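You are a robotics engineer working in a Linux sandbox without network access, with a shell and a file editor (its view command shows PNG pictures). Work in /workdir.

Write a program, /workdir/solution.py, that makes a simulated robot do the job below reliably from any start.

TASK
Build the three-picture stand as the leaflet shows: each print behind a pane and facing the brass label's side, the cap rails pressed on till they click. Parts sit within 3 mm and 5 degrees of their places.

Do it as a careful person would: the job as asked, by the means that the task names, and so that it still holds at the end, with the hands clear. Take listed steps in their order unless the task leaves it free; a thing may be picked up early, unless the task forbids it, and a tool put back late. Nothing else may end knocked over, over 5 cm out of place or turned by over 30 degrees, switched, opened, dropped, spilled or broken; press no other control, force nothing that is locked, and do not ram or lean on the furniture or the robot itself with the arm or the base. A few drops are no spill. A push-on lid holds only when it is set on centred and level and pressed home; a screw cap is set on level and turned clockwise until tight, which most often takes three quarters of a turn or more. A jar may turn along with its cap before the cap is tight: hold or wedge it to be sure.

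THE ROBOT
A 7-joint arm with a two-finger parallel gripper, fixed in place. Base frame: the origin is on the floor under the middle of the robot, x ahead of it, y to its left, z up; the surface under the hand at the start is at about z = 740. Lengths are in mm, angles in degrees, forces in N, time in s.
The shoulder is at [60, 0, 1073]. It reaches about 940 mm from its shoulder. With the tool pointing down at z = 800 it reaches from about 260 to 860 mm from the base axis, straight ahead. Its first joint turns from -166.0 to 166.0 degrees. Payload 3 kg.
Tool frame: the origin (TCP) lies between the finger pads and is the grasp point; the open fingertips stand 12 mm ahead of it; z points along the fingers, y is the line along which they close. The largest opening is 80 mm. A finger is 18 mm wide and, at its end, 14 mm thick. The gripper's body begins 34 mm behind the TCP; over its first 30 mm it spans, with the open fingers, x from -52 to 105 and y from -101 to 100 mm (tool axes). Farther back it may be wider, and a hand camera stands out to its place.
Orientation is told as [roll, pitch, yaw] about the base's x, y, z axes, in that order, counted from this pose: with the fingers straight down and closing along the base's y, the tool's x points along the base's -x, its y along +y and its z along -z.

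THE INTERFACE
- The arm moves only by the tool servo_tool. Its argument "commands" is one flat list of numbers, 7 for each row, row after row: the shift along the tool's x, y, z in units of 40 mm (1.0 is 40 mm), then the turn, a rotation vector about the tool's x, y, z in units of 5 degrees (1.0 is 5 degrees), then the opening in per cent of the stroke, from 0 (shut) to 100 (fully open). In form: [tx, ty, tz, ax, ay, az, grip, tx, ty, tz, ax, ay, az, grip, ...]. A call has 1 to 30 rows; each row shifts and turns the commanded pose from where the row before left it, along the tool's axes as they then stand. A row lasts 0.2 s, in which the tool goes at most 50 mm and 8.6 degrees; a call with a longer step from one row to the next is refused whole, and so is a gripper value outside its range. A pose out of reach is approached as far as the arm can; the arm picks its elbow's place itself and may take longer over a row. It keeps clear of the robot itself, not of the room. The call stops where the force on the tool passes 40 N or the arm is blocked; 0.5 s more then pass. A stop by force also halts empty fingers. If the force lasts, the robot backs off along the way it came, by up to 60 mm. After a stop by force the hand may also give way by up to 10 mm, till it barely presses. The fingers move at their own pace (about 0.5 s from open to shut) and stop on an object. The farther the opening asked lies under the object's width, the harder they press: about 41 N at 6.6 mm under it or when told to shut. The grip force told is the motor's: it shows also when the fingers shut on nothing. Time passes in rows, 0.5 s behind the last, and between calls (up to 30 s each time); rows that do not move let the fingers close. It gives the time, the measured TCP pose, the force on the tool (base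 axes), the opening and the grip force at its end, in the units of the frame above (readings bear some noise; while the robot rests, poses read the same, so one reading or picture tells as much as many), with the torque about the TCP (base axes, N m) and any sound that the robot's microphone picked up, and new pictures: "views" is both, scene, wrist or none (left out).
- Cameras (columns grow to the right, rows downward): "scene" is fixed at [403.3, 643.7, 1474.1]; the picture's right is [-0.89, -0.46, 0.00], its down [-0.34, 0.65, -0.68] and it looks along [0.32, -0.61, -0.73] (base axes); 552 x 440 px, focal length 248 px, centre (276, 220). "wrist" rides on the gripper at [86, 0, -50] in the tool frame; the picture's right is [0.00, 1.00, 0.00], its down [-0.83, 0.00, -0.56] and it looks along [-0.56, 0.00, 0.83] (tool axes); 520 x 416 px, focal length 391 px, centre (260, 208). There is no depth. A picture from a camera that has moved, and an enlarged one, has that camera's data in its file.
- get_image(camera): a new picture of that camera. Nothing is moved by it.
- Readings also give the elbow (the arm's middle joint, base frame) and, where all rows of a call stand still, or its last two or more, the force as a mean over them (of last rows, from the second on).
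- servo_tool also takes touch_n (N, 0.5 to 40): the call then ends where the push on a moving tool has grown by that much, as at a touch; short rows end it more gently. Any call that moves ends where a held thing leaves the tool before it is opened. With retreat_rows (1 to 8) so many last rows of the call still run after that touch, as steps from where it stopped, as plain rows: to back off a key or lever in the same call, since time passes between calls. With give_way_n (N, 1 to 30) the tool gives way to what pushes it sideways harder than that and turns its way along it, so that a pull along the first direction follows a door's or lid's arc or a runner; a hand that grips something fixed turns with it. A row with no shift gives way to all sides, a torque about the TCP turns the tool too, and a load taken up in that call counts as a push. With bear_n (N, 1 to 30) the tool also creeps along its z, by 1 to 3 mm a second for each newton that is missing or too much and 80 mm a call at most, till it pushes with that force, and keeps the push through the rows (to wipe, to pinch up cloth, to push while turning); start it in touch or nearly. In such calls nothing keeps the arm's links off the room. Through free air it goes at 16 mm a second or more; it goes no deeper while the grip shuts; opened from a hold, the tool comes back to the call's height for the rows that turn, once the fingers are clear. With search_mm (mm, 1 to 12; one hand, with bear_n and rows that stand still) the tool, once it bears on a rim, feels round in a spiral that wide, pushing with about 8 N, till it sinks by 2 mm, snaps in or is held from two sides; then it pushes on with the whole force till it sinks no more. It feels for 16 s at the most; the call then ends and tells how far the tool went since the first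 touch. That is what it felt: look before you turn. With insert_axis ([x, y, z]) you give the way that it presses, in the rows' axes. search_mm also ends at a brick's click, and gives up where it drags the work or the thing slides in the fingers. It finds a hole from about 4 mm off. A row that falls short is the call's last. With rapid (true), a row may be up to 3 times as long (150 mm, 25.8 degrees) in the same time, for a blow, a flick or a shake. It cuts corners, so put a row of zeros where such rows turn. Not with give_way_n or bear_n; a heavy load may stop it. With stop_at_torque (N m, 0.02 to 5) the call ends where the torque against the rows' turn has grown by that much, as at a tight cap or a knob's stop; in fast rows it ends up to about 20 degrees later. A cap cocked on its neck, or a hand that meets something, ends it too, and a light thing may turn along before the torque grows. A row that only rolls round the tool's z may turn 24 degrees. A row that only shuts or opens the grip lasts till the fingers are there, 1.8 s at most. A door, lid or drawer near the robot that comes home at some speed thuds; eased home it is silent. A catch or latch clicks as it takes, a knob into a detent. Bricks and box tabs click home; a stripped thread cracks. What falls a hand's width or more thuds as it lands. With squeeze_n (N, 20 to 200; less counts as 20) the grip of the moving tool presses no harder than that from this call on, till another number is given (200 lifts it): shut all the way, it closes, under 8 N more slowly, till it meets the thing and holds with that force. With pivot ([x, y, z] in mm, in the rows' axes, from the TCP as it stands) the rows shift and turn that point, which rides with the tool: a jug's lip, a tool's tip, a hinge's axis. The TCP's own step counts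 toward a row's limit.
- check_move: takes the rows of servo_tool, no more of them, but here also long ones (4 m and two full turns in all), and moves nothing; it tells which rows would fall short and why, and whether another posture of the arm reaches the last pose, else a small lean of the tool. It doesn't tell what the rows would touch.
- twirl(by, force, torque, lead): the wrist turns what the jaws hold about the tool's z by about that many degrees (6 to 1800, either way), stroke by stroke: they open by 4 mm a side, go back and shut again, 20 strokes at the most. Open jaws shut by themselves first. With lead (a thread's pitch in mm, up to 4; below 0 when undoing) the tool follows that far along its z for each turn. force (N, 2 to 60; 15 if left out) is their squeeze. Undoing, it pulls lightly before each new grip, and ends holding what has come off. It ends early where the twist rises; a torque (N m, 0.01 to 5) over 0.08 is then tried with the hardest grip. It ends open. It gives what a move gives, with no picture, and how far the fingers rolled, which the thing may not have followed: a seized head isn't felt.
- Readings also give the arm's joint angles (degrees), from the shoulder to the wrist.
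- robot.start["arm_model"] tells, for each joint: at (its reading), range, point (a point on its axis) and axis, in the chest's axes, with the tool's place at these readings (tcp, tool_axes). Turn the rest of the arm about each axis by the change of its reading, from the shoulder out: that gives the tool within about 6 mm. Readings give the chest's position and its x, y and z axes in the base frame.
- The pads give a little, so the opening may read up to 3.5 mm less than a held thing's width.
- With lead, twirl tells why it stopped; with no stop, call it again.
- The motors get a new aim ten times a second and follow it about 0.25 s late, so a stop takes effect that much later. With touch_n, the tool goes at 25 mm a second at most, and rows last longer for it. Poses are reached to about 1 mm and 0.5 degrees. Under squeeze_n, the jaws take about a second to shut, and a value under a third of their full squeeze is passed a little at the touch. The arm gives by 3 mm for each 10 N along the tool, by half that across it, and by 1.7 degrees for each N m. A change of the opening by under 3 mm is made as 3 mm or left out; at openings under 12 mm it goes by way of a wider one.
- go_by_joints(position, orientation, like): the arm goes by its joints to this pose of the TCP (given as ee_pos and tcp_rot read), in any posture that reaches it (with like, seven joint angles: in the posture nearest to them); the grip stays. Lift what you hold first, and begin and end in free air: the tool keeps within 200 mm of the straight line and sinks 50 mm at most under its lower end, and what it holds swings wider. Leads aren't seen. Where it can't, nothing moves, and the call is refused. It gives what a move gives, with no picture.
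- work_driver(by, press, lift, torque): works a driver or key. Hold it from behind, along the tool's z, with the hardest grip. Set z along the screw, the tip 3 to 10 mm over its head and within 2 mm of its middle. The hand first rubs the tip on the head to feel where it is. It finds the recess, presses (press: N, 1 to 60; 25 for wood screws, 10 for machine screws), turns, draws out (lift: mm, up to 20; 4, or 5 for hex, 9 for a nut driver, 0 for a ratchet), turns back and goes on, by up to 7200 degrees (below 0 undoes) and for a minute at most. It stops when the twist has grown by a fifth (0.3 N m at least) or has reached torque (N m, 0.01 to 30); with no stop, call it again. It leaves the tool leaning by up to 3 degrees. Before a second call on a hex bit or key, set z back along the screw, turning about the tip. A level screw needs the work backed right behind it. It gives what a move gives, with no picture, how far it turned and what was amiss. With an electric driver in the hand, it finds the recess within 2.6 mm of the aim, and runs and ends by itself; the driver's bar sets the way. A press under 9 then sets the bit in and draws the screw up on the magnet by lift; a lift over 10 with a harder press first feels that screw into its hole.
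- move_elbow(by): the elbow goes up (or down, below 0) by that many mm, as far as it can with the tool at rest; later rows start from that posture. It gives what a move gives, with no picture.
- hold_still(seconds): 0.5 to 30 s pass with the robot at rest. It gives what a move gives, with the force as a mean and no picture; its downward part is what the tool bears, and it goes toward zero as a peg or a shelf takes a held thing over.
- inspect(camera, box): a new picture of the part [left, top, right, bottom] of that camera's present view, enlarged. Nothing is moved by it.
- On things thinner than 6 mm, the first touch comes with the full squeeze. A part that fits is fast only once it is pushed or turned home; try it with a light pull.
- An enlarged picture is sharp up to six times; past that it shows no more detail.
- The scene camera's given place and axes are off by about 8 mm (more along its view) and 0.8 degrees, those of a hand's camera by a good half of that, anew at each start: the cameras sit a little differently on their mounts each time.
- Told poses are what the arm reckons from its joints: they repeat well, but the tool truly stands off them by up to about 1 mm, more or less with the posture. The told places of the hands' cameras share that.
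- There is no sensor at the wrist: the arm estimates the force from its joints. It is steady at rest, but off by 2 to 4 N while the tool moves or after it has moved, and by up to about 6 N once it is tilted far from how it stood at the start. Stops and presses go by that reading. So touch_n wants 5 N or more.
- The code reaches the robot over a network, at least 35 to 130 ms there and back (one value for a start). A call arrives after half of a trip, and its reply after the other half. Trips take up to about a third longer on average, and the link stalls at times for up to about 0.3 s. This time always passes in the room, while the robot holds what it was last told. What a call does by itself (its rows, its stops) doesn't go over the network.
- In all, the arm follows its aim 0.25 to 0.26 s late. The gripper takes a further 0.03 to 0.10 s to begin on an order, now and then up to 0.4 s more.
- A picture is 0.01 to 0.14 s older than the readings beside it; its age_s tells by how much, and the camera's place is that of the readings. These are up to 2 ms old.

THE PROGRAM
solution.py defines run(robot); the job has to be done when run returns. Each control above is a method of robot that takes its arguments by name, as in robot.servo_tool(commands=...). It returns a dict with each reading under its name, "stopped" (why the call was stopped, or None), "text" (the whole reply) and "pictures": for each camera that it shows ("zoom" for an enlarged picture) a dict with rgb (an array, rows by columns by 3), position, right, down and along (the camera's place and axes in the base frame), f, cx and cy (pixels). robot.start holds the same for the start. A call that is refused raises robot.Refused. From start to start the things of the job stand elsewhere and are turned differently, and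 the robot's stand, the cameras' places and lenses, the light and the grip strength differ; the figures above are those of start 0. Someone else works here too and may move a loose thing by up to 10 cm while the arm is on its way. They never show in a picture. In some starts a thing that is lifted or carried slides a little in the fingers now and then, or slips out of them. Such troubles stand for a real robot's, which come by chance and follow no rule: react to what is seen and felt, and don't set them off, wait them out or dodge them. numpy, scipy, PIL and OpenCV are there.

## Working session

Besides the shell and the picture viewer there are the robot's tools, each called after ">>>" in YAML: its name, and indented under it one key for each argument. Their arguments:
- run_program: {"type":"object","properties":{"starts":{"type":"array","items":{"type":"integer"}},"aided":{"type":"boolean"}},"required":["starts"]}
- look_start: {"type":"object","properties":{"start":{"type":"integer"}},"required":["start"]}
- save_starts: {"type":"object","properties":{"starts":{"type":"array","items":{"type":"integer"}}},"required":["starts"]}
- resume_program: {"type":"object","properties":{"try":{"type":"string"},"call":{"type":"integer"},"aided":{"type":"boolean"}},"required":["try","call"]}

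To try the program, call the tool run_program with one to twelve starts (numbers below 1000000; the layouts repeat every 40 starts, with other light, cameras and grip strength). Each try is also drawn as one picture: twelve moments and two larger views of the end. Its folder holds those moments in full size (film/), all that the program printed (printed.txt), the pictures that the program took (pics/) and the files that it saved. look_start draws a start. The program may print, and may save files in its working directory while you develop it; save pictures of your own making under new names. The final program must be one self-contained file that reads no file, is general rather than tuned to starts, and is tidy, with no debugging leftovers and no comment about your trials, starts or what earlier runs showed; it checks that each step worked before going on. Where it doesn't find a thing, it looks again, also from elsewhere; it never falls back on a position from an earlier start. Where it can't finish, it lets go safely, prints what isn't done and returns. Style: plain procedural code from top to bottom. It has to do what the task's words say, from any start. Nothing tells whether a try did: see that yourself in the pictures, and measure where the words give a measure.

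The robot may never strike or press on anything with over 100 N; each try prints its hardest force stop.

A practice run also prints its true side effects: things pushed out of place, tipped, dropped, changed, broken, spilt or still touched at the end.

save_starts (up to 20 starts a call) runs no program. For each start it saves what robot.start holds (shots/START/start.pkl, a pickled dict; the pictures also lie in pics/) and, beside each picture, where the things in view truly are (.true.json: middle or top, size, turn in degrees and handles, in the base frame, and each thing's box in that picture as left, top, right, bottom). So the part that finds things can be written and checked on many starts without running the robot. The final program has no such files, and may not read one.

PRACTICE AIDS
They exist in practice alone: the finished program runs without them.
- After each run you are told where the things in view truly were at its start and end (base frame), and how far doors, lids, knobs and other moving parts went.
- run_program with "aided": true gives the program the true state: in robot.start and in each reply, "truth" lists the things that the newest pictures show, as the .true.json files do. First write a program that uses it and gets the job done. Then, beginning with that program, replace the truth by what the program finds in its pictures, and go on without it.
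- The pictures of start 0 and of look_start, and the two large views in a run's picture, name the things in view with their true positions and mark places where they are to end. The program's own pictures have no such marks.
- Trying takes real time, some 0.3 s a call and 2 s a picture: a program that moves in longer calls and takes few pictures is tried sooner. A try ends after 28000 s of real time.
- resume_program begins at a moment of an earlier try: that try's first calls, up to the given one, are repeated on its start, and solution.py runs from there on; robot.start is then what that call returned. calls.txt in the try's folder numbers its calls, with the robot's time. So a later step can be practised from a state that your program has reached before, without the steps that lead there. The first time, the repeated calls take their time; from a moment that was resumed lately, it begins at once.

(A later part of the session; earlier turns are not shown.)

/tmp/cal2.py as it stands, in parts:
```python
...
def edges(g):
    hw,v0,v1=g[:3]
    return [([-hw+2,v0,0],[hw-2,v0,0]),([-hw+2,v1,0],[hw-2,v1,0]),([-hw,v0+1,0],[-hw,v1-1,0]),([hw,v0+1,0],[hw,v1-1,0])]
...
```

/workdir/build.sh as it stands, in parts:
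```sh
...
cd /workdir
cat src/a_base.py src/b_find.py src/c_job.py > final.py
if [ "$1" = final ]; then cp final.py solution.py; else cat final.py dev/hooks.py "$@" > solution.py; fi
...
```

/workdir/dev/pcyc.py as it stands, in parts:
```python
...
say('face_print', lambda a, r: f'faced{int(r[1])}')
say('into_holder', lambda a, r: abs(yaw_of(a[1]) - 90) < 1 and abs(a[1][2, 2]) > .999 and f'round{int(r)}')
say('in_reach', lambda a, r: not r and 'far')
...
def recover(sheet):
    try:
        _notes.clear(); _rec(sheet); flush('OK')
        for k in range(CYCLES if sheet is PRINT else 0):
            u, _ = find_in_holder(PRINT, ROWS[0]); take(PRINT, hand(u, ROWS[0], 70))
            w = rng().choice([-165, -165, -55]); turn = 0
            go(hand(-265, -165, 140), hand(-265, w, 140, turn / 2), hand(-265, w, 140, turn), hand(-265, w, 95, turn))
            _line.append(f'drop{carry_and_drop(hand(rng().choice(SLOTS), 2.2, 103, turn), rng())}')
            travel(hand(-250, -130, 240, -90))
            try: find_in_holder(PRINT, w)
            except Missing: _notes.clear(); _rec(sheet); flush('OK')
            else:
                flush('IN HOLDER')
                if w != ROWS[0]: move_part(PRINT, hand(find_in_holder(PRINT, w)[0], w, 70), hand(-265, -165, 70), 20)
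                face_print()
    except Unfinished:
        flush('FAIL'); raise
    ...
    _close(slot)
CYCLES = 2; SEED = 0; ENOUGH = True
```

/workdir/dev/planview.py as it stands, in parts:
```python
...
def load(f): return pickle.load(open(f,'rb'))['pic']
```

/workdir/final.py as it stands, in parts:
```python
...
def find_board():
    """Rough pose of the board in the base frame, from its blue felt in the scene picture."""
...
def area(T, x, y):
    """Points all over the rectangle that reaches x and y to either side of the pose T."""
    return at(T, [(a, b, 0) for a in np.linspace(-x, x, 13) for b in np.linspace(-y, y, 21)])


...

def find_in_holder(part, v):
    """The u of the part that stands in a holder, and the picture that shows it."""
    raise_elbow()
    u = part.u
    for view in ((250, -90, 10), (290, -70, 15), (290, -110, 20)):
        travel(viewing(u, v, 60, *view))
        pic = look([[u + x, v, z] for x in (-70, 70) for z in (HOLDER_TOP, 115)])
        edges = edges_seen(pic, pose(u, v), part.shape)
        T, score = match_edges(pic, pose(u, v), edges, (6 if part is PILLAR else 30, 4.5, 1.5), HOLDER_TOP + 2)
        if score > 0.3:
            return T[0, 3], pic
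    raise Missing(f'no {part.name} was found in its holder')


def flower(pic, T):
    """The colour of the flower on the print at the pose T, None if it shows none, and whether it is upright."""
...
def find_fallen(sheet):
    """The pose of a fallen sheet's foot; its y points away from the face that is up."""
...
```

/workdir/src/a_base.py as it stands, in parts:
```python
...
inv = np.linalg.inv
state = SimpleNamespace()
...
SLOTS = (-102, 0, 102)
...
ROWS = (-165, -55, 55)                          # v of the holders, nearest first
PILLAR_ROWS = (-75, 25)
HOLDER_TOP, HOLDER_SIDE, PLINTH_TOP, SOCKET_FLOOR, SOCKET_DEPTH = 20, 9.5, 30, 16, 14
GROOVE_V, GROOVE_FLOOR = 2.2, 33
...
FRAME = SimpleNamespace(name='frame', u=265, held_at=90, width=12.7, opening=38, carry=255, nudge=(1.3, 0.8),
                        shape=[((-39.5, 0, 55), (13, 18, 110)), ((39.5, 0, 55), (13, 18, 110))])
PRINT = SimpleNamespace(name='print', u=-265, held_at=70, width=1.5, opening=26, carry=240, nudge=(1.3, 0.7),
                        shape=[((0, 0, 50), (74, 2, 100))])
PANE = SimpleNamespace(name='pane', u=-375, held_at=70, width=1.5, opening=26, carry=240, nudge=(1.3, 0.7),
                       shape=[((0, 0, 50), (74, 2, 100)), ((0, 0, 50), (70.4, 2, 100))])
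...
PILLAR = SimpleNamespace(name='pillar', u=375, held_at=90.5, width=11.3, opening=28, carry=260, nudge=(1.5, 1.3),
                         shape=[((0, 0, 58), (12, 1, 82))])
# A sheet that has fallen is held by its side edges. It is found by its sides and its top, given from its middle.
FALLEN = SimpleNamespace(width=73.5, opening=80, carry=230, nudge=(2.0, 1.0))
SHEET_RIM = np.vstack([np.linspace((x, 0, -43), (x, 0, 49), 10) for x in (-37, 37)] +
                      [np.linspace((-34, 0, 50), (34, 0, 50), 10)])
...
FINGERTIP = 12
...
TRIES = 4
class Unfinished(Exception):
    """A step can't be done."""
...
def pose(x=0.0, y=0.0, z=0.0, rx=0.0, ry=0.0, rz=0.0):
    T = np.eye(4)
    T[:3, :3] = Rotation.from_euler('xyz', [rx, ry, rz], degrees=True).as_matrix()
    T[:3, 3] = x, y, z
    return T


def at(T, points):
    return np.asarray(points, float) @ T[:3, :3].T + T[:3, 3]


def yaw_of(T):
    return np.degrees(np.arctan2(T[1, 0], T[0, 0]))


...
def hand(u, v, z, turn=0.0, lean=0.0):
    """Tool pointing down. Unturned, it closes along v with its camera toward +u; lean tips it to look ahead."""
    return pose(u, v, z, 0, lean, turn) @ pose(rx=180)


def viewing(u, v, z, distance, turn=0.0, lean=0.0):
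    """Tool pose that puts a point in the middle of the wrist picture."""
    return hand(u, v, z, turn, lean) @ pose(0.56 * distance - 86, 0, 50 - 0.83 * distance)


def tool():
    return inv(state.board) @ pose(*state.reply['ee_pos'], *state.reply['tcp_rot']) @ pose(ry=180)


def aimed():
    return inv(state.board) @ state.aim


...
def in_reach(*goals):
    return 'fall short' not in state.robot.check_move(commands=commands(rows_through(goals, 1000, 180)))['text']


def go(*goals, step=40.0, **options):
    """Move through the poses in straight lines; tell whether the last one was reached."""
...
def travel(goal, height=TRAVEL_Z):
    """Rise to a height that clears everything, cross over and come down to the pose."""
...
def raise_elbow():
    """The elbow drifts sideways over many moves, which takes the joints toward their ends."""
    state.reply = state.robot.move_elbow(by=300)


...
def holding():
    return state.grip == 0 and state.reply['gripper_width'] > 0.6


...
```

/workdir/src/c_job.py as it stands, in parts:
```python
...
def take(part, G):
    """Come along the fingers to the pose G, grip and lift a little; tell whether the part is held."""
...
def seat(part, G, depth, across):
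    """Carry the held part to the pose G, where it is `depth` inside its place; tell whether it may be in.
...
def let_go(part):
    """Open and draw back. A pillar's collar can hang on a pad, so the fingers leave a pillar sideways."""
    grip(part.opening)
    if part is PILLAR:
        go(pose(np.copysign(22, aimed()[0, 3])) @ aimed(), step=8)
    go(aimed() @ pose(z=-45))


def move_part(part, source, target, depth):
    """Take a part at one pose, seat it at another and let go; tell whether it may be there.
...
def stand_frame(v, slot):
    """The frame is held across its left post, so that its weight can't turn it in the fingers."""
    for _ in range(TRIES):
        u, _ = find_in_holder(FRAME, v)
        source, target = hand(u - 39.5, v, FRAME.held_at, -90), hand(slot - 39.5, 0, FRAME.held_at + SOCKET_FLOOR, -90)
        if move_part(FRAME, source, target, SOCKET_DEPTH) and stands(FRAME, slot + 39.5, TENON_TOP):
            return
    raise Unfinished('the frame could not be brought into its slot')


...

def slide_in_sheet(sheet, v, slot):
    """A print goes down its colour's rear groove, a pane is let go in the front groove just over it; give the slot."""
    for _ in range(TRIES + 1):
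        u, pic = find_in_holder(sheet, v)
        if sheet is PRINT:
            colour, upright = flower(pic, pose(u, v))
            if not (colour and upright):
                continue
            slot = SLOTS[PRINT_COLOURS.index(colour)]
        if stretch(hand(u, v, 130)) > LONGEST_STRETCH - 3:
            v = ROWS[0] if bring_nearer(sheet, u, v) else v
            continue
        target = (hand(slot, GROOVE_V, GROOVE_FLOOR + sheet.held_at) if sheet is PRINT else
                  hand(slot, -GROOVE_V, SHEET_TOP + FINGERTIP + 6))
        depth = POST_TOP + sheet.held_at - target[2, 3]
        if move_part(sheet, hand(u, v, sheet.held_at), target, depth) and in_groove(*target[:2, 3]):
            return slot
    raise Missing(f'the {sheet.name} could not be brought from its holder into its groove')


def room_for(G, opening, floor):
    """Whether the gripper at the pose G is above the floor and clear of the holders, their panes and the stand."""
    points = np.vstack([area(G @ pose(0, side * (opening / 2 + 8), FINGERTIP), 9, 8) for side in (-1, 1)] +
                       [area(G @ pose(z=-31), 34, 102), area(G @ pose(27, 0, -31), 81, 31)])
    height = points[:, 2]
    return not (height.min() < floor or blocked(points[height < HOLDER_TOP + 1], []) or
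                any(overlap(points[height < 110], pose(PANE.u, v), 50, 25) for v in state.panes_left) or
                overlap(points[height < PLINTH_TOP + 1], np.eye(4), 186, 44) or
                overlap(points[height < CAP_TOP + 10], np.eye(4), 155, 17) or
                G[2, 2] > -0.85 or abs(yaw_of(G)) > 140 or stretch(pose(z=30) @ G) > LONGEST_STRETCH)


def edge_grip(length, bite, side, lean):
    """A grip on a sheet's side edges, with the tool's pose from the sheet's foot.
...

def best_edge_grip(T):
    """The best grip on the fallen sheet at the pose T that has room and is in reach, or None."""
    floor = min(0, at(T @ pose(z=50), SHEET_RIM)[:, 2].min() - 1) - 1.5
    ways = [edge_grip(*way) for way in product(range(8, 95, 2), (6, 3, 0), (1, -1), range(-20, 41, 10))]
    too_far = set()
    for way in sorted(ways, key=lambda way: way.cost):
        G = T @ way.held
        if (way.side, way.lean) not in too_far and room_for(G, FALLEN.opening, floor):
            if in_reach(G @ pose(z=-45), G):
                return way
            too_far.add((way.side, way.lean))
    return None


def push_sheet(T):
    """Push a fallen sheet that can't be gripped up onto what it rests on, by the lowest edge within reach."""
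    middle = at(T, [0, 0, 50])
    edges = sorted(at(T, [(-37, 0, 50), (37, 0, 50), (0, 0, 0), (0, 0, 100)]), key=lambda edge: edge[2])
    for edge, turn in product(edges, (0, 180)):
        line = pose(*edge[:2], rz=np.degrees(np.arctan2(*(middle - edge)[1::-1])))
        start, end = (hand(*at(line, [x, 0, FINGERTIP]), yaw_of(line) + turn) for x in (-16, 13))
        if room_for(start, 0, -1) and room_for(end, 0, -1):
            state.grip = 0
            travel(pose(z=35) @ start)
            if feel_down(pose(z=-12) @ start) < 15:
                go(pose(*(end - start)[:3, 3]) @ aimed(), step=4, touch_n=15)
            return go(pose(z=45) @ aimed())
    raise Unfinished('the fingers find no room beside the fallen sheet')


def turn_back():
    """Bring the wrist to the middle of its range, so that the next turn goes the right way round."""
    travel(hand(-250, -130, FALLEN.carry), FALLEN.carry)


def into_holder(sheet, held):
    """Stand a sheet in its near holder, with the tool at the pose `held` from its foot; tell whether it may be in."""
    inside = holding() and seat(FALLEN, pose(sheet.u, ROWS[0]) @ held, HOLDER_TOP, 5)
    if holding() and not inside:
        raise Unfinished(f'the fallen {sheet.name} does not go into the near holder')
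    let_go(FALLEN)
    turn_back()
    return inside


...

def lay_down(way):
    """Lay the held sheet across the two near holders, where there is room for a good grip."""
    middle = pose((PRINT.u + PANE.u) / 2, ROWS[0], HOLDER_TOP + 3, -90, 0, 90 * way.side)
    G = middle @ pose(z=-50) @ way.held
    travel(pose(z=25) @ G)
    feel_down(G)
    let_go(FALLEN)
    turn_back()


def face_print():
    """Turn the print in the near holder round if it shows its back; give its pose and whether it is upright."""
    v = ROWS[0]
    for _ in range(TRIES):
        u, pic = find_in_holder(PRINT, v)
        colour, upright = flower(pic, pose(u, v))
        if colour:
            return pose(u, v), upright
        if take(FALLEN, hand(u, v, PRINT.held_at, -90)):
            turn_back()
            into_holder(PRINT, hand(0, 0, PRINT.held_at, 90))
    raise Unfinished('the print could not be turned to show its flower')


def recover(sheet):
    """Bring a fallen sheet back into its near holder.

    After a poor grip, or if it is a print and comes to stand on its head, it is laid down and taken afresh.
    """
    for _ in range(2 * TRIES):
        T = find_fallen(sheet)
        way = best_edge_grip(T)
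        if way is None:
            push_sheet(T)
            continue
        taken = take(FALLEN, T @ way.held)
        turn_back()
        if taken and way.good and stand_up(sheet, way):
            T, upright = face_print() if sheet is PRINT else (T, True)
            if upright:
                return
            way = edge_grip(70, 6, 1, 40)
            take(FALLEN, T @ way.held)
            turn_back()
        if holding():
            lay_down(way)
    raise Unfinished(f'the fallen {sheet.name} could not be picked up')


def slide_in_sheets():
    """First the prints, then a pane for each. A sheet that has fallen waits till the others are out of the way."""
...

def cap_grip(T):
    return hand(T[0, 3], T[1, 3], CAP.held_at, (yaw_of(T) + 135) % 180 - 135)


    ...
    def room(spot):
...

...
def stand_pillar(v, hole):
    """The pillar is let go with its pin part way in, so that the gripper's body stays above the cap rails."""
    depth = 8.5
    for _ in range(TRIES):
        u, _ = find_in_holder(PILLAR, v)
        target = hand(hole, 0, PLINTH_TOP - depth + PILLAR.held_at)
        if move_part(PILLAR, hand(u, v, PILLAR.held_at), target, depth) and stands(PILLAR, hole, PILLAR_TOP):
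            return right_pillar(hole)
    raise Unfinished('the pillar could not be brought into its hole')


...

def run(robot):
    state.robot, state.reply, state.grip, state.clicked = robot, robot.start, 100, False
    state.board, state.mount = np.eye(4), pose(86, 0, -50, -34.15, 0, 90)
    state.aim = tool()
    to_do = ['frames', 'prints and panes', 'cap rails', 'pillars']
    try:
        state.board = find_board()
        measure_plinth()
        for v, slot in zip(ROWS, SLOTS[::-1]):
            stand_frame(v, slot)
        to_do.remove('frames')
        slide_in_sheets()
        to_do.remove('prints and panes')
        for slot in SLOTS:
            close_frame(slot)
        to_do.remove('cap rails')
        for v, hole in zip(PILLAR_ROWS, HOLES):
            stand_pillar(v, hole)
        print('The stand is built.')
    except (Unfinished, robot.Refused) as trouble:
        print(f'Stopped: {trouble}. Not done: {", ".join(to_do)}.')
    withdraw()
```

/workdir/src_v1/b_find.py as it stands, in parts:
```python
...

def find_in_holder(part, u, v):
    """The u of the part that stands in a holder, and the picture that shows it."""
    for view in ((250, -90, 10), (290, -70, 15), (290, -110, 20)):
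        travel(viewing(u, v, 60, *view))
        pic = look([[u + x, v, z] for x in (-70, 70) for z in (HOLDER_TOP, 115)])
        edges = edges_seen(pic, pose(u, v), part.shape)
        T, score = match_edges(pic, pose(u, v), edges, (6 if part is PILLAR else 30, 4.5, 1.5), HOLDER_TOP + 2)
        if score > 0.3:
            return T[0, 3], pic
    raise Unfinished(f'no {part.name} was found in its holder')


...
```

View /tmp/a.png

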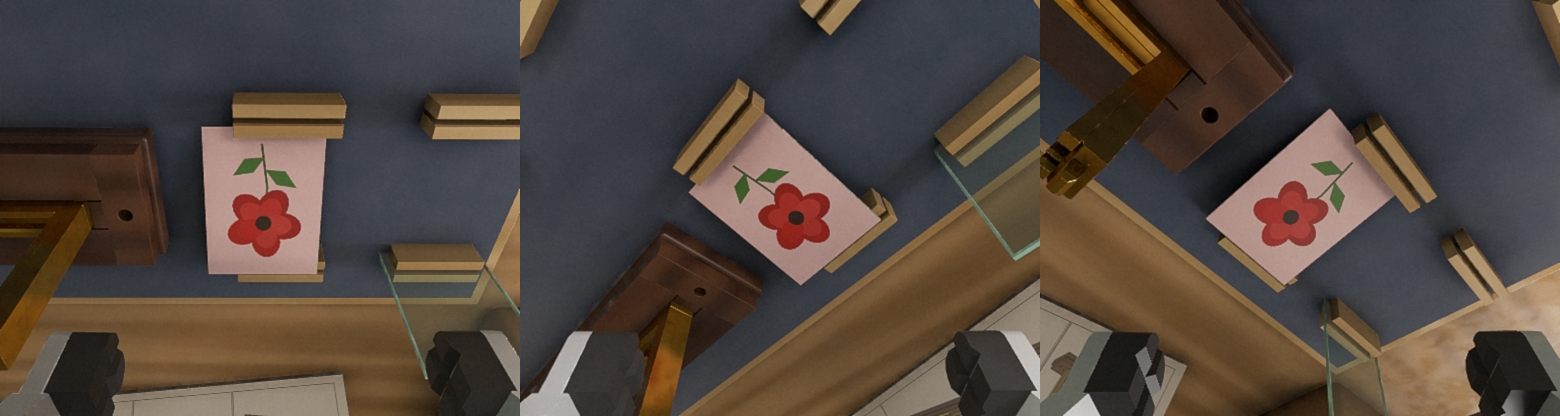

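```bash
cd /workdir && python3 - <<'EOF'
b = open('src/b_find.py').read()
b = b.replace('''def find_in_holder(part, v):
    """The u of the part that stands in a holder, and the picture that shows it."""
    raise_elbow()
    u = part.u
''', '''def find_in_holder(part, u, v):
    """The true u of the part that stands in the holder at u, v, and the picture that shows it."""
    raise_elbow()
''')
open('src/b_find.py', 'w').write(b)
a = open('src/a_base.py').read()
a = a.replace('''PILLAR_ROWS = (-75, 25)
''', '''PILLAR_ROWS = (-75, 25)
''')
a = a.replace('''# A sheet that has fallen is held by its side edges. It is found by its sides and its top, given from its middle.
FALLEN = SimpleNamespace(width=73.5, opening=80, carry=230, nudge=(2.0, 1.0))
''', '''# A sheet that has fallen is held by its side edges and stood up in the near pane's holder.
# It is found by its sides and its top, which are given from its middle.
FALLEN = SimpleNamespace(u=PANE.u, v=ROWS[0], width=73.5, opening=80, carry=230, nudge=(2.0, 1.0))
''')
open('src/a_base.py', 'w').write(a)
c = open('src/c_job.py').read()
def rep(x, y):
    global c
    assert c.count(x) == 1, (x, c.count(x))
    c = c.replace(x, y)
rep('find_in_holder(FRAME, v)', 'find_in_holder(FRAME, FRAME.u, v)')
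rep('find_in_holder(PILLAR, v)', 'find_in_holder(PILLAR, PILLAR.u, v)')
rep('def slide_in_sheet(sheet, v, slot):', 'def slide_in_sheet(sheet, column, v, slot):')
rep('find_in_holder(sheet, v)', 'find_in_holder(sheet, column, v)')
rep('''    points = np.vstack([area(G @ pose(0, side * (opening / 2 + 8), FINGERTIP), 9, 8) for side in (-1, 1)] +
                       [area(G @ pose(z=-31), 34, 102), area(G @ pose(27, 0, -31), 81, 31)])
''', '''    fingers = [area(G @ pose(0, side * (opening / 2 + 8), z), 9, 8) for side in (-1, 1) for z in range(FINGERTIP, -13, -6)]
    points = np.vstack([*fingers, area(G @ pose(z=-31), 34, 102), area(G @ pose(27, 0, -31), 81, 31)])
'''.replace("[area(G @ pose(0, side * (opening / 2 + 8), z), 9, 8) for side in (-1, 1) for z in range(FINGERTIP, -13, -6)]", "[area(G @ pose(0, side * (opening / 2 + 8), FINGERTIP - back), 9, 8)\n               for side in (-1, 1) for back in range(0, 25, 6)]"))
old = c[c.index('def best_edge_grip('):c.index('def push_sheet(')]
rep(old, '''def best_edge_grip(T, ruled_out):
    """The best grip on the fallen sheet at the pose T that has room, is in reach and is not ruled out, or None."""
    floor = min(0, at(T @ pose(z=50), SHEET_RIM)[:, 2].min() - 1) - 1.5
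    ways = [edge_grip(*way) for way in product(range(8, 95, 2), (6, 3, 0), (1, -1), range(-20, 41, 10))]
    for way in sorted(ways, key=lambda way: way.cost):
        G = T @ way.held
        if (way.side, way.lean) not in ruled_out and room_for(G, FALLEN.opening, floor):
            ruled_out.add((way.side, way.lean))
            if in_reach(G @ pose(z=-45), G):
                return way
    return None


''')
old = c[c.index('def into_holder('):c.index('def lay_down(')]
rep(old, '''def into_holder(held):
    """Stand a fallen sheet in the holder, with the tool at the pose `held` from its foot; tell whether it may be in."""
    G = pose(FALLEN.u, FALLEN.v) @ held
    inside = holding() and in_reach(G) and seat(FALLEN, G, HOLDER_TOP, 5)
    if holding() and not inside:
        raise Unfinished('the fallen sheet does not go into the holder')
    let_go(FALLEN)
    turn_back()
    return inside


def stand_up(way):
    """Turn the held sheet upright and stand it in the holder; tell whether it may be in.

    The hand tips as far as it can. For the rest, the sheet turns in the fingers with its foot against the holder.
    """
    foot, tilt = pose(FALLEN.u, FALLEN.v + HOLDER_SIDE + 1, HOLDER_TOP / 2), way.lean - 52
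    arc = [at(foot @ pose(rx=tilt * part), [0, 0, way.length]) for part in np.linspace(1, 0, 8)]
    swing = [pose(*point - arc[0]) @ foot @ pose(rx=tilt) @ way.held for point in arc]
    if not travel(pose(0, 6, 30) @ swing[0], FALLEN.carry):
        return False
    go(pose(y=6) @ swing[0], *swing, step=4, touch_n=20)
    go(pose(y=20) @ aimed(), step=10)
    # Off the holder, the pads spring back a little.
    return into_holder(inv(foot @ pose(y=-3.3, rx=-3)) @ swing[-1])


''')
old = c[c.index('def face_print('):c.index('def cap_grip(')]
rep(old, '''def face_print():
    """Turn the print that was stood up round if it shows its back; give its pose and whether it is upright."""
    for _ in range(TRIES):
        u, pic = find_in_holder(PRINT, FALLEN.u, FALLEN.v)
        T, held = pose(u, FALLEN.v), hand(0, 0, PRINT.held_at, -90)
        colour, upright = flower(pic, T)
        if colour:
            return T, upright
        if take(FALLEN, T @ held):
            turn_back()
            into_holder(pose(rz=180) @ held)
    raise Unfinished('the print could not be turned to show its flower')


def recover(sheet):
    """Stand a fallen sheet in the holder.

    After a poor grip, or if it is a print and comes to stand on its head, it is laid down and taken afresh.
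    """
    ruled_out = set()
    for _ in range(2 * TRIES):
        T = find_fallen(sheet)
        way = best_edge_grip(T, ruled_out)
        if way is None:
            push_sheet(T)
        elif not take(FALLEN, T @ way.held):
            turn_back()
            continue
        ruled_out = set()
        turn_back()
        if holding() and way.good and stand_up(way):
            T, upright = face_print() if sheet is PRINT else (T, True)
            if upright:
                return
            way = edge_grip(70, 6, 1, 40)
            take(FALLEN, T @ way.held)
            turn_back()
        if holding():
            lay_down(way)
    raise Unfinished(f'the fallen {sheet.name} could not be picked up')


def slide_in_sheets():
    """First the prints, then a pane for each. A sheet that has fallen waits till the others are out of the way."""
    waiting, fallen, state.panes_left = [(PRINT, PRINT.u, v, None) for v in ROWS], [], list(ROWS)
    for _ in range(2 * len(SLOTS) + TRIES):
        sheet, column, v, slot = (waiting or fallen)[0]
        try:
            if waiting:
                waiting.pop(0)
            else:
                fallen.pop(0)
                recover(sheet)
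            slot = slide_in_sheet(sheet, column, v, slot)
            if sheet is PRINT:
                waiting.append((PANE, PANE.u, state.panes_left.pop(0), slot))
        except Missing:
            fallen.append((sheet, FALLEN.u, FALLEN.v, slot))
        if not (waiting or fallen):
            return
    raise Unfinished('the sheets could not be brought into their grooves')


'''.replace('''        sheet, column, v, slot = (waiting or fallen)[0]
        try:
            if waiting:
                waiting.pop(0)
            else:
                fallen.pop(0)
                recover(sheet)
''', '''        queue = waiting or fallen
        sheet, column, v, slot = queue.pop(0)
        try:
            if queue is fallen:
                recover(sheet)
'''))
open('src/c_job.py', 'w').write(c)

p = open('dev/pcyc.py').read()
p = p.replace("u, _ = find_in_holder(PRINT, ROWS[0]); take(PRINT, hand(u, ROWS[0], 70))", "u, _ = find_in_holder(PRINT, -375, ROWS[0]); take(PRINT, hand(u, ROWS[0], 70))")
p = p.replace("go(hand(-265, -165, 140), ", "go(hand(-375, -165, 140), hand(-265, -165, 140), ")
p = p.replace("try: find_in_holder(PRINT, w)", "try: find_in_holder(PRINT, -265, w)")
p = p.replace("""                if w != ROWS[0]: move_part(PRINT, hand(find_in_holder(PRINT, w)[0], w, 70), hand(-265, -165, 70), 20)
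""", """                move_part(PRINT, hand(find_in_holder(PRINT, -265, w)[0], w, 70), hand(-375, -165, 70), 20)
""")
p = p.replace("abs(yaw_of(a[1]) - 90) < 1 and abs(a[1][2, 2]) > .999", "abs(yaw_of(a[0]) - 90) < 1 and abs(a[0][2, 2]) > .999")
open('dev/pcyc.py', 'w').write(p)
open('dev/reach.py', 'w').write('''

def run(robot):
    state.robot, state.reply, state.grip, state.clicked = robot, robot.start, 100, False
    state.board, state.mount = np.eye(4), pose(86, 0, -50, -34.15, 0, 90)
    state.aim = tool()
    state.board = find_board()
    travel(viewing(0, 0, 31, 380, -90)); raise_elbow()
    turn_back()
    out = []
    for u in (-375, -265):
        for side, lean in ((1, 30), (1, 0), (-1, 20)):
            way = edge_grip(80, 6, side, lean)
            foot, tilt = pose(u, FALLEN.v + HOLDER_SIDE + 1, HOLDER_TOP / 2), way.lean - 52
            arc = [at(foot @ pose(rx=tilt * part), [0, 0, way.length]) for part in np.linspace(1, 0, 8)]
            swing = [pose(*point - arc[0]) @ foot @ pose(rx=tilt) @ way.held for point in arc]
            G = pose(u, -165) @ inv(foot @ pose(y=-3.3, rx=-3)) @ swing[-1]
            out.append(int(in_reach(pose(z=150) @ swing[0], swing[0], swing[-1], pose(z=150) @ G, G)))
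    out.append([int(in_reach(hand(-375, -165, 230, t), hand(-375, -165, 70, t))) for t in (-90, 90)])
    print(out)
''')
EOF
./build.sh dev/reach.py; awk 'length > 120' final.py; cat lay.py | head -30; python3 - <<'EOF'
import json, glob, numpy as np
seen = {}
for s in range(40):
    for f in glob.glob(f'/workdir/shots/{s}/**/*.true.json', recursive=True):
        T = json.load(open(f)); T = T['things'] if isinstance(T, dict) else T
        for t in T:
            if t['name'].startswith('blue'):
                seen.setdefault((tuple(np.round(np.array(t['centre'][:2])/3)*3), t['yaw']), set()).add(s)
for k, v in sorted(seen.items(), key=lambda kv: np.hypot(kv[0][0][0]-60, kv[0][0][1])): print(k, sorted(v))
EOF
```

```text
1060 final.py
import json, pickle, numpy as np
for s in range(40):
    T=json.load(open(f'shots/{s}/pics/000_scene.true.json'))['things']
    W=json.load(open(f'shots/{s}/pics/000_wrist.true.json'))['things']
    for w in W:
        if not any(t['centre']==w['centre'] for t in T): T.append(w)
    d=pickle.load(open(f'shots/{s}/start.pkl','rb'))
    b=[t for t in T if 'frame' in t['name']]
    c=np.mean([t['centre'] for t in b],0); yaw=b[0]['yaw']
    a=np.radians(yaw); R=np.array([[np.cos(a),np.sin(a)],[-np.sin(a),np.cos(a)]])
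    c[:2]-=R.T@[265,0]
    print(s,'c',c.round(),yaw,len(b),'robot',np.round(R@(-c[:2])),'ee',d['ee_pos'],d['tcp_rot'],'f',d['pictures']['scene']['f'],d['pictures']['wrist']['f'], d['pictures']['scene']['position'], d['chest position'])
    o=[]
    for t in sorted(T,key=lambda t:t['name']):
        p=R@(np.array(t['centre'][:2])-c[:2])
        o.append(f"{t['name'].split()[0][:3]}({p[0]:.0f},{p[1]:.0f},{(t['yaw']-yaw+180)%360-180:.0f})")
    print('    ',' '.join(o))
((np.float64(-150.0), np.float64(417.0)), 0.0) [6]
((np.float64(189.0), np.float64(474.0)), -45.0) [4]
((np.float64(417.0), np.float64(351.0)), -90.0) [16]
((np.float64(84.0), np.float64(507.0)), -45.0) [2, 17, 19, 25]
((np.float64(153.0), np.float64(507.0)), -45.0) [12]
((np.float64(-201.0), np.float64(468.0)), 0.0) [18]
((np.float64(48.0), np.float64(543.0)), -45.0) [3, 38, 39]
((np.float64(120.0), np.float64(543.0)), -45.0) [14, 15, 21]
((np.float64(189.0), np.float64(543.0)), -45.0) [13, 30]
((np.float64(519.0), np.float64(351.0)), -90.0) [0]
((np.float64(84.0), np.float64(579.0)), -45.0) [10, 11, 22, 26, 29, 36]
((np.float64(153.0), np.float64(579.0)), -45.0) [28, 34, 37]
((np.float64(120.0), np.float64(615.0)), -45.0) [7, 8, 9, 20, 27, 31, 32, 33]
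((np.float64(189.0), np.float64(615.0)), -45.0) [1, 5, 23, 24, 35]
```

>>> run_program:
  starts: [6,4,16,2,18,3,0,1]
  aided: true

```text
start 6: the program ran to its end; ended at 11 s after 12 calls; force stops 0; side effects: none; picture: runs/114_start6/film.png
truly, at the start (base frame, mm): grooved gilt frame middle [380.0, 637.0, 808.0], turned 0.0 degrees; red flower print middle [-150.0, 528.0, 799.0], turned 0.0 degrees; acrylic pane middle [-260.0, 638.0, 799.0], turned 0.0 degrees; grooved gilt frame middle [380.0, 527.0, 808.0], turned 0.0 degrees; blue flower print middle [-150.0, 418.0, 799.0], turned 0.0 degrees; acrylic pane middle [-260.0, 528.0, 799.0], turned 0.0 degrees; grooved gilt frame middle [380.0, 417.0, 808.0], turned 0.0 degrees; yellow flower print middle [-150.0, 638.0, 799.0], turned 0.0 degrees; acrylic pane middle [-260.0, 418.0, 799.0], turned 0.0 degrees; brass pillar middle [490.0, 607.0, 810.0], turned 0.0 degrees; brass pillar middle [490.0, 507.0, 810.0], turned 0.0 degrees; cap rail middle [-10.0, 437.0, 756.0], turned 4.0 degrees; cap rail middle [104.0, 450.0, 756.0], turned -178.0 degrees; cap rail middle [240.0, 437.0, 756.0], turned 2.0 degrees; mantel job board middle [115.0, 527.0, 754.0], turned 0.0 degrees; walnut plinth middle [115.0, 582.0, 764.0], turned 0.0 degrees
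truly, at the end (base frame, mm): grooved gilt frame middle [380.0, 637.0, 808.0], turned 0.0 degrees; red flower print middle [-150.0, 528.0, 799.0], turned 0.0 degrees; acrylic pane middle [-260.0, 638.0, 799.0], turned 0.0 degrees; grooved gilt frame middle [380.0, 527.0, 808.0], turned 0.0 degrees; blue flower print middle [-150.0, 418.0, 799.0], turned 0.0 degrees; acrylic pane middle [-260.0, 528.0, 799.0], turned 0.0 degrees; grooved gilt frame middle [380.0, 417.0, 808.0], turned 0.0 degrees; yellow flower print middle [-150.0, 638.0, 799.0], turned 0.0 degrees; acrylic pane middle [-260.0, 418.0, 799.0], turned 0.0 degrees; brass pillar middle [490.0, 607.0, 810.0], turned 0.0 degrees; brass pillar middle [490.0, 507.0, 810.0], turned 0.0 degrees; cap rail middle [-10.0, 437.0, 756.0], turned 4.0 degrees; cap rail middle [104.0, 450.0, 756.0], turned -178.0 degrees; cap rail middle [240.0, 437.0, 756.0], turned 2.0 degrees; mantel job board middle [115.0, 527.0, 754.0], turned 0.0 degrees; walnut plinth middle [115.0, 582.0, 764.0], turned 0.0 degrees
[1, 1, 1, 1, 1, 1, [1, 1]]

start 4: the program ran to its end; ended at 9 s after 12 calls; force stops 0; side effects: none; picture: runs/114_start4/film.png
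truly, at the start (base frame, mm): grooved gilt frame middle [719.0, 252.0, 808.0], turned -45.0 degrees; red flower print middle [268.0, 550.0, 799.0], turned -45.0 degrees; acrylic pane middle [268.0, 706.0, 799.0], turned -45.0 degrees; grooved gilt frame middle [641.0, 175.0, 808.0], turned -45.0 degrees; blue flower print middle [190.0, 473.0, 799.0], turned -45.0 degrees; acrylic pane middle [190.0, 628.0, 799.0], turned -45.0 degrees; grooved gilt frame middle [564.0, 97.0, 808.0], turned -45.0 degrees; yellow flower print middle [345.0, 628.0, 799.0], turned -45.0 degrees; acrylic pane middle [112.0, 550.0, 799.0], turned -45.0 degrees; brass pillar middle [776.0, 153.0, 810.0], turned -45.0 degrees; brass pillar middle [705.0, 83.0, 810.0], turned -45.0 degrees; cap rail middle [302.0, 387.0, 756.0], turned -41.0 degrees; cap rail middle [397.0, 272.0, 756.0], turned -118.0 degrees; cap rail middle [479.0, 210.0, 756.0], turned -43.0 degrees; mantel job board middle [454.0, 362.0, 754.0], turned -45.0 degrees; walnut plinth middle [493.0, 401.0, 764.0], turned -45.0 degrees
truly, at the end (base frame, mm): red flower print middle [268.0, 550.0, 799.0], turned -45.0 degrees; acrylic pane middle [268.0, 706.0, 799.0], turned -45.0 degrees; blue flower print middle [190.0, 473.0, 799.0], turned -45.0 degrees; acrylic pane middle [190.0, 628.0, 799.0], turned -45.0 degrees; yellow flower print middle [345.0, 628.0, 799.0], turned -45.0 degrees; acrylic pane middle [112.0, 550.0, 799.0], turned -45.0 degrees; mantel job board middle [454.0, 362.0, 754.0], turned -45.0 degrees
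[1, 1, 1, 1, 1, 1, [1, 1]]

start 16: the program ran to its end; ended at 8 s after 12 calls; force stops 0; side effects: none; picture: runs/114_start16/film.png
truly, at the start (base frame, mm): grooved gilt frame middle [637.0, -180.0, 808.0], turned -90.0 degrees; red flower print middle [528.0, 350.0, 799.0], turned -90.0 degrees; acrylic pane middle [638.0, 460.0, 799.0], turned -90.0 degrees; grooved gilt frame middle [527.0, -180.0, 808.0], turned -90.0 degrees; blue flower print middle [418.0, 350.0, 799.0], turned -90.0 degrees; acrylic pane middle [528.0, 460.0, 799.0], turned -90.0 degrees; grooved gilt frame middle [417.0, -180.0, 808.0], turned -90.0 degrees; yellow flower print middle [638.0, 350.0, 799.0], turned -90.0 degrees; acrylic pane middle [418.0, 460.0, 799.0], turned -90.0 degrees; brass pillar middle [607.0, -290.0, 810.0], turned -90.0 degrees; brass pillar middle [507.0, -290.0, 810.0], turned -90.0 degrees; cap rail middle [434.0, 218.0, 756.0], turned 87.0 degrees; cap rail middle [437.0, 85.0, 756.0], turned -93.0 degrees; cap rail middle [437.0, -40.0, 756.0], turned -88.0 degrees; mantel job board middle [527.0, 85.0, 754.0], turned -90.0 degrees; walnut plinth middle [582.0, 85.0, 764.0], turned -90.0 degrees
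truly, at the end (base frame, mm): red flower print middle [528.0, 350.0, 799.0], turned -90.0 degrees; acrylic pane middle [638.0, 460.0, 799.0], turned -90.0 degrees; blue flower print middle [418.0, 350.0, 799.0], turned -90.0 degrees; acrylic pane middle [528.0, 460.0, 799.0], turned -90.0 degrees; yellow flower print middle [638.0, 350.0, 799.0], turned -90.0 degrees; acrylic pane middle [418.0, 460.0, 799.0], turned -90.0 degrees; brass pillar middle [507.0, -290.0, 810.0], turned -90.0 degrees; cap rail middle [434.0, 218.0, 756.0], turned 87.0 degrees; cap rail middle [437.0, 85.0, 756.0], turned -93.0 degrees; mantel job board middle [527.0, 85.0, 754.0], turned -90.0 degrees; walnut plinth middle [582.0, 85.0, 764.0], turned -90.0 degrees
[1, 1, 1, 1, 1, 1, [1, 1]]

start 2: the program ran to its end; ended at 8 s after 12 calls; force stops 0; side effects: none; picture: runs/114_start2/film.png
truly, at the start (base frame, mm): grooved gilt frame middle [613.0, 288.0, 808.0], turned -45.0 degrees; red flower print middle [161.0, 586.0, 799.0], turned -45.0 degrees; acrylic pane middle [161.0, 741.0, 799.0], turned -45.0 degrees; grooved gilt frame middle [535.0, 210.0, 808.0], turned -45.0 degrees; blue flower print middle [84.0, 508.0, 799.0], turned -45.0 degrees; acrylic pane middle [84.0, 664.0, 799.0], turned -45.0 degrees; grooved gilt frame middle [457.0, 132.0, 808.0], turned -45.0 degrees; yellow flower print middle [239.0, 664.0, 799.0], turned -45.0 degrees; acrylic pane middle [6.0, 586.0, 799.0], turned -45.0 degrees; brass pillar middle [670.0, 189.0, 810.0], turned -45.0 degrees; brass pillar middle [599.0, 118.0, 810.0], turned -45.0 degrees; cap rail middle [176.0, 428.0, 756.0], turned -161.0 degrees; cap rail middle [284.0, 334.0, 756.0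], turned -48.0 degrees; cap rail middle [386.0, 225.0, 756.0], turned 102.0 degrees; walnut plinth middle [387.0, 436.0, 764.0], turned -45.0 degrees; mantel job board middle [348.0, 397.0, 754.0], turned -45.0 degrees
truly, at the end (base frame, mm): grooved gilt frame middle [613.0, 288.0, 808.0], turned -45.0 degrees; red flower print middle [161.0, 586.0, 799.0], turned -45.0 degrees; acrylic pane middle [161.0, 741.0, 799.0], turned -45.0 degrees; grooved gilt frame middle [535.0, 210.0, 808.0], turned -45.0 degrees; blue flower print middle [84.0, 508.0, 799.0], turned -45.0 degrees; acrylic pane middle [84.0, 664.0, 799.0], turned -45.0 degrees; grooved gilt frame middle [457.0, 132.0, 808.0], turned -45.0 degrees; yellow flower print middle [239.0, 664.0, 799.0], turned -45.0 degrees; acrylic pane middle [6.0, 586.0, 799.0], turned -45.0 degrees; brass pillar middle [670.0, 189.0, 810.0], turned -45.0 degrees; brass pillar middle [599.0, 118.0, 810.0], turned -45.0 degrees; cap rail middle [176.0, 428.0, 756.0], turned -161.0 degrees; cap rail middle [284.0, 334.0, 756.0], turned -48.0 degrees; cap rail middle [386.0, 225.0, 756.0], turned 102.0 degrees; mantel job board middle [348.0, 397.0, 754.0], turned -45.0 degrees; walnut plinth middle [387.0, 436.0, 764.0], turned -45.0 degrees
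[1, 1, 1, 1, 1, 1, [1, 1]]

start 18: the program ran to its end; ended at 10 s after 12 calls; force stops 0; side effects: none; picture: runs/114_start18/film.png
truly, at the start (base frame, mm): grooved gilt frame middle [330.0, 687.0, 808.0], turned 0.0 degrees; red flower print middle [-200.0, 578.0, 799.0], turned 0.0 degrees; acrylic pane middle [-310.0, 688.0, 799.0], turned 0.0 degrees; grooved gilt frame middle [330.0, 577.0, 808.0], turned 0.0 degrees; blue flower print middle [-200.0, 468.0, 799.0], turned 0.0 degrees; acrylic pane middle [-310.0, 578.0, 799.0], turned 0.0 degrees; grooved gilt frame middle [330.0, 467.0, 808.0], turned 0.0 degrees; yellow flower print middle [-200.0, 688.0, 799.0], turned 0.0 degrees; acrylic pane middle [-310.0, 468.0, 799.0], turned 0.0 degrees; brass pillar middle [440.0, 657.0, 810.0], turned 0.0 degrees; brass pillar middle [440.0, 557.0, 810.0], turned 0.0 degrees; cap rail middle [-60.0, 487.0, 756.0], turned 4.0 degrees; cap rail middle [95.0, 492.0, 756.0], turned 108.0 degrees; cap rail middle [190.0, 487.0, 756.0], turned 2.0 degrees
truly, at the end (base frame, mm): grooved gilt frame middle [330.0, 687.0, 808.0], turned 0.0 degrees; red flower print middle [-200.0, 578.0, 799.0], turned 0.0 degrees; acrylic pane middle [-310.0, 688.0, 799.0], turned 0.0 degrees; grooved gilt frame middle [330.0, 577.0, 808.0], turned 0.0 degrees; blue flower print middle [-200.0, 468.0, 799.0], turned 0.0 degrees; acrylic pane middle [-310.0, 578.0, 799.0], turned 0.0 degrees; grooved gilt frame middle [330.0, 467.0, 808.0], turned 0.0 degrees; yellow flower print middle [-200.0, 688.0, 799.0], turned 0.0 degrees; acrylic pane middle [-310.0, 468.0, 799.0], turned 0.0 degrees; brass pillar middle [440.0, 657.0, 810.0], turned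 0.0 degrees; brass pillar middle [440.0, 557.0, 810.0], turned 0.0 degrees; cap rail middle [-60.0, 487.0, 756.0], turned 4.0 degrees; cap rail middle [95.0, 492.0, 756.0], turned 108.0 degrees; cap rail middle [190.0, 487.0, 756.0], turned 2.0 degrees; mantel job board middle [65.0, 577.0, 754.0], turned 0.0 degrees; walnut plinth middle [65.0, 632.0, 764.0], turned 0.0 degrees
[1, 1, 1, 1, 1, 1, [1, 1]]

start 3: the program ran to its end; ended at 8 s after 12 calls; force stops 0; side effects: none; picture: runs/114_start3/film.png
truly, at the start (base frame, mm): grooved gilt frame middle [578.0, 323.0, 808.0], turned -45.0 degrees; red flower print middle [126.0, 621.0, 799.0], turned -45.0 degrees; acrylic pane middle [126.0, 777.0, 799.0], turned -45.0 degrees; grooved gilt frame middle [500.0, 245.0, 808.0], turned -45.0 degrees; blue flower print middle [48.0, 543.0, 799.0], turned -45.0 degrees; acrylic pane middle [48.0, 699.0, 799.0], turned -45.0 degrees; grooved gilt frame middle [422.0, 168.0, 808.0], turned -45.0 degrees; yellow flower print middle [204.0, 699.0, 799.0], turned -45.0 degrees; acrylic pane middle [-29.0, 621.0, 799.0], turned -45.0 degrees; brass pillar middle [634.0, 224.0, 810.0], turned -45.0 degrees; brass pillar middle [564.0, 153.0, 810.0], turned -45.0 degrees; cap rail middle [161.0, 457.0, 756.0], turned -41.0 degrees; cap rail middle [258.0, 359.0, 756.0], turned 133.0 degrees; cap rail middle [337.0, 281.0, 756.0], turned -43.0 degrees; mantel job board middle [313.0, 433.0, 754.0], turned -45.0 degrees; walnut plinth middle [351.0, 472.0, 764.0], turned -45.0 degrees
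truly, at the end (base frame, mm): grooved gilt frame middle [578.0, 323.0, 808.0], turned -45.0 degrees; red flower print middle [126.0, 621.0, 799.0], turned -45.0 degrees; acrylic pane middle [126.0, 777.0, 799.0], turned -45.0 degrees; blue flower print middle [48.0, 543.0, 799.0], turned -45.0 degrees; acrylic pane middle [48.0, 699.0, 799.0], turned -45.0 degrees; yellow flower print middle [204.0, 699.0, 799.0], turned -45.0 degrees; acrylic pane middle [-29.0, 621.0, 799.0], turned -45.0 degrees; brass pillar middle [634.0, 224.0, 810.0], turned -45.0 degrees; mantel job board middle [313.0, 433.0, 754.0], turned -45.0 degrees; walnut plinth middle [351.0, 472.0, 764.0], turned -45.0 degrees
[1, 1, 1, 1, 1, 1, [1, 1]]

start 0: the program ran to its end; ended at 9 s after 12 calls; force stops 0; side effects: none; picture: runs/114_start0/film.png
truly, at the start (base frame, mm): grooved gilt frame middle [737.0, -180.0, 808.0], turned -90.0 degrees; red flower print middle [628.0, 350.0, 799.0], turned -90.0 degrees; acrylic pane middle [738.0, 460.0, 799.0], turned -90.0 degrees; grooved gilt frame middle [627.0, -180.0, 808.0], turned -90.0 degrees; blue flower print middle [518.0, 350.0, 799.0], turned -90.0 degrees; acrylic pane middle [628.0, 460.0, 799.0], turned -90.0 degrees; grooved gilt frame middle [517.0, -180.0, 808.0], turned -90.0 degrees; yellow flower print middle [738.0, 350.0, 799.0], turned -90.0 degrees; acrylic pane middle [518.0, 460.0, 799.0], turned -90.0 degrees; brass pillar middle [707.0, -290.0, 810.0], turned -90.0 degrees; brass pillar middle [607.0, -290.0, 810.0], turned -90.0 degrees; cap rail middle [528.0, 216.0, 756.0], turned 107.0 degrees; cap rail middle [539.0, 64.0, 756.0], turned 57.0 degrees; cap rail middle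 [532.0, -58.0, 756.0], turned -38.0 degrees; mantel job board middle [627.0, 85.0, 754.0], turned -90.0 degrees; walnut plinth middle [682.0, 85.0, 764.0], turned -90.0 degrees
truly, at the end (base frame, mm): red flower print middle [628.0, 350.0, 799.0], turned -90.0 degrees; acrylic pane middle [738.0, 460.0, 799.0], turned -90.0 degrees; blue flower print middle [518.0, 350.0, 799.0], turned -90.0 degrees; acrylic pane middle [628.0, 460.0, 799.0], turned -90.0 degrees; yellow flower print middle [738.0, 350.0, 799.0], turned -90.0 degrees; acrylic pane middle [518.0, 460.0, 799.0], turned -90.0 degrees; cap rail middle [528.0, 216.0, 756.0], turned 107.0 degrees; mantel job board middle [627.0, 85.0, 754.0], turned -90.0 degrees; walnut plinth middle [682.0, 85.0, 764.0], turned -90.0 degrees
[1, 1, 1, 1, 1, 1, [1, 1]]

start 1: the program ran to its end; ended at 10 s after 12 calls; force stops 0; side effects: none; picture: runs/114_start1/film.png
truly, at the start (base frame, mm): grooved gilt frame middle [719.0, 394.0, 808.0], turned -45.0 degrees; red flower print middle [268.0, 692.0, 799.0], turned -45.0 degrees; acrylic pane middle [268.0, 847.0, 799.0], turned -45.0 degrees; grooved gilt frame middle [641.0, 316.0, 808.0], turned -45.0 degrees; blue flower print middle [190.0, 614.0, 799.0], turned -45.0 degrees; acrylic pane middle [190.0, 770.0, 799.0], turned -45.0 degrees; grooved gilt frame middle [564.0, 238.0, 808.0], turned -45.0 degrees; yellow flower print middle [345.0, 770.0, 799.0], turned -45.0 degrees; acrylic pane middle [112.0, 692.0, 799.0], turned -45.0 degrees; brass pillar middle [776.0, 295.0, 810.0], turned -45.0 degrees; brass pillar middle [705.0, 224.0, 810.0], turned -45.0 degrees; cap rail middle [302.0, 528.0, 756.0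], turned -41.0 degrees; cap rail middle [402.0, 408.0, 756.0], turned -141.0 degrees; cap rail middle [479.0, 351.0, 756.0], turned -43.0 degrees
truly, at the end (base frame, mm): grooved gilt frame middle [719.0, 394.0, 808.0], turned -45.0 degrees; red flower print middle [268.0, 692.0, 799.0], turned -45.0 degrees; acrylic pane middle [268.0, 847.0, 799.0], turned -45.0 degrees; grooved gilt frame middle [641.0, 316.0, 808.0], turned -45.0 degrees; blue flower print middle [190.0, 614.0, 799.0], turned -45.0 degrees; acrylic pane middle [190.0, 770.0, 799.0], turned -45.0 degrees; acrylic pane middle [112.0, 692.0, 799.0], turned -45.0 degrees; brass pillar middle [776.0, 295.0, 810.0], turned -45.0 degrees; mantel job board middle [454.0, 503.0, 754.0], turned -45.0 degrees; walnut plinth middle [493.0, 542.0, 764.0], turned -45.0 degrees
[1, 1, 1, 1, 1, 1, [1, 1]]
```

```bash
cd /workdir && python3 - <<'EOF'
c = open('src/c_job.py').read()
x = '''    """Bring the wrist to the middle of its range, so that the next turn goes the right way round."""
    travel(hand(-250, -130, FALLEN.carry), FALLEN.carry)
'''
assert x in c
c = c.replace(x, '''    """Bring the wrist and the elbow to the middle of their ranges, so that the next turn has room."""
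    travel(hand(-300, -110, FALLEN.carry), FALLEN.carry)
    raise_elbow()
''')
open('src/c_job.py', 'w').write(c)
EOF
sed -i 's/^CYCLES = 2; SEED = 0/CYCLES = 2; SEED = 1/' dev/pcyc.py; ./build.sh dev/pcyc.py
```

```text
1061 final.py
```

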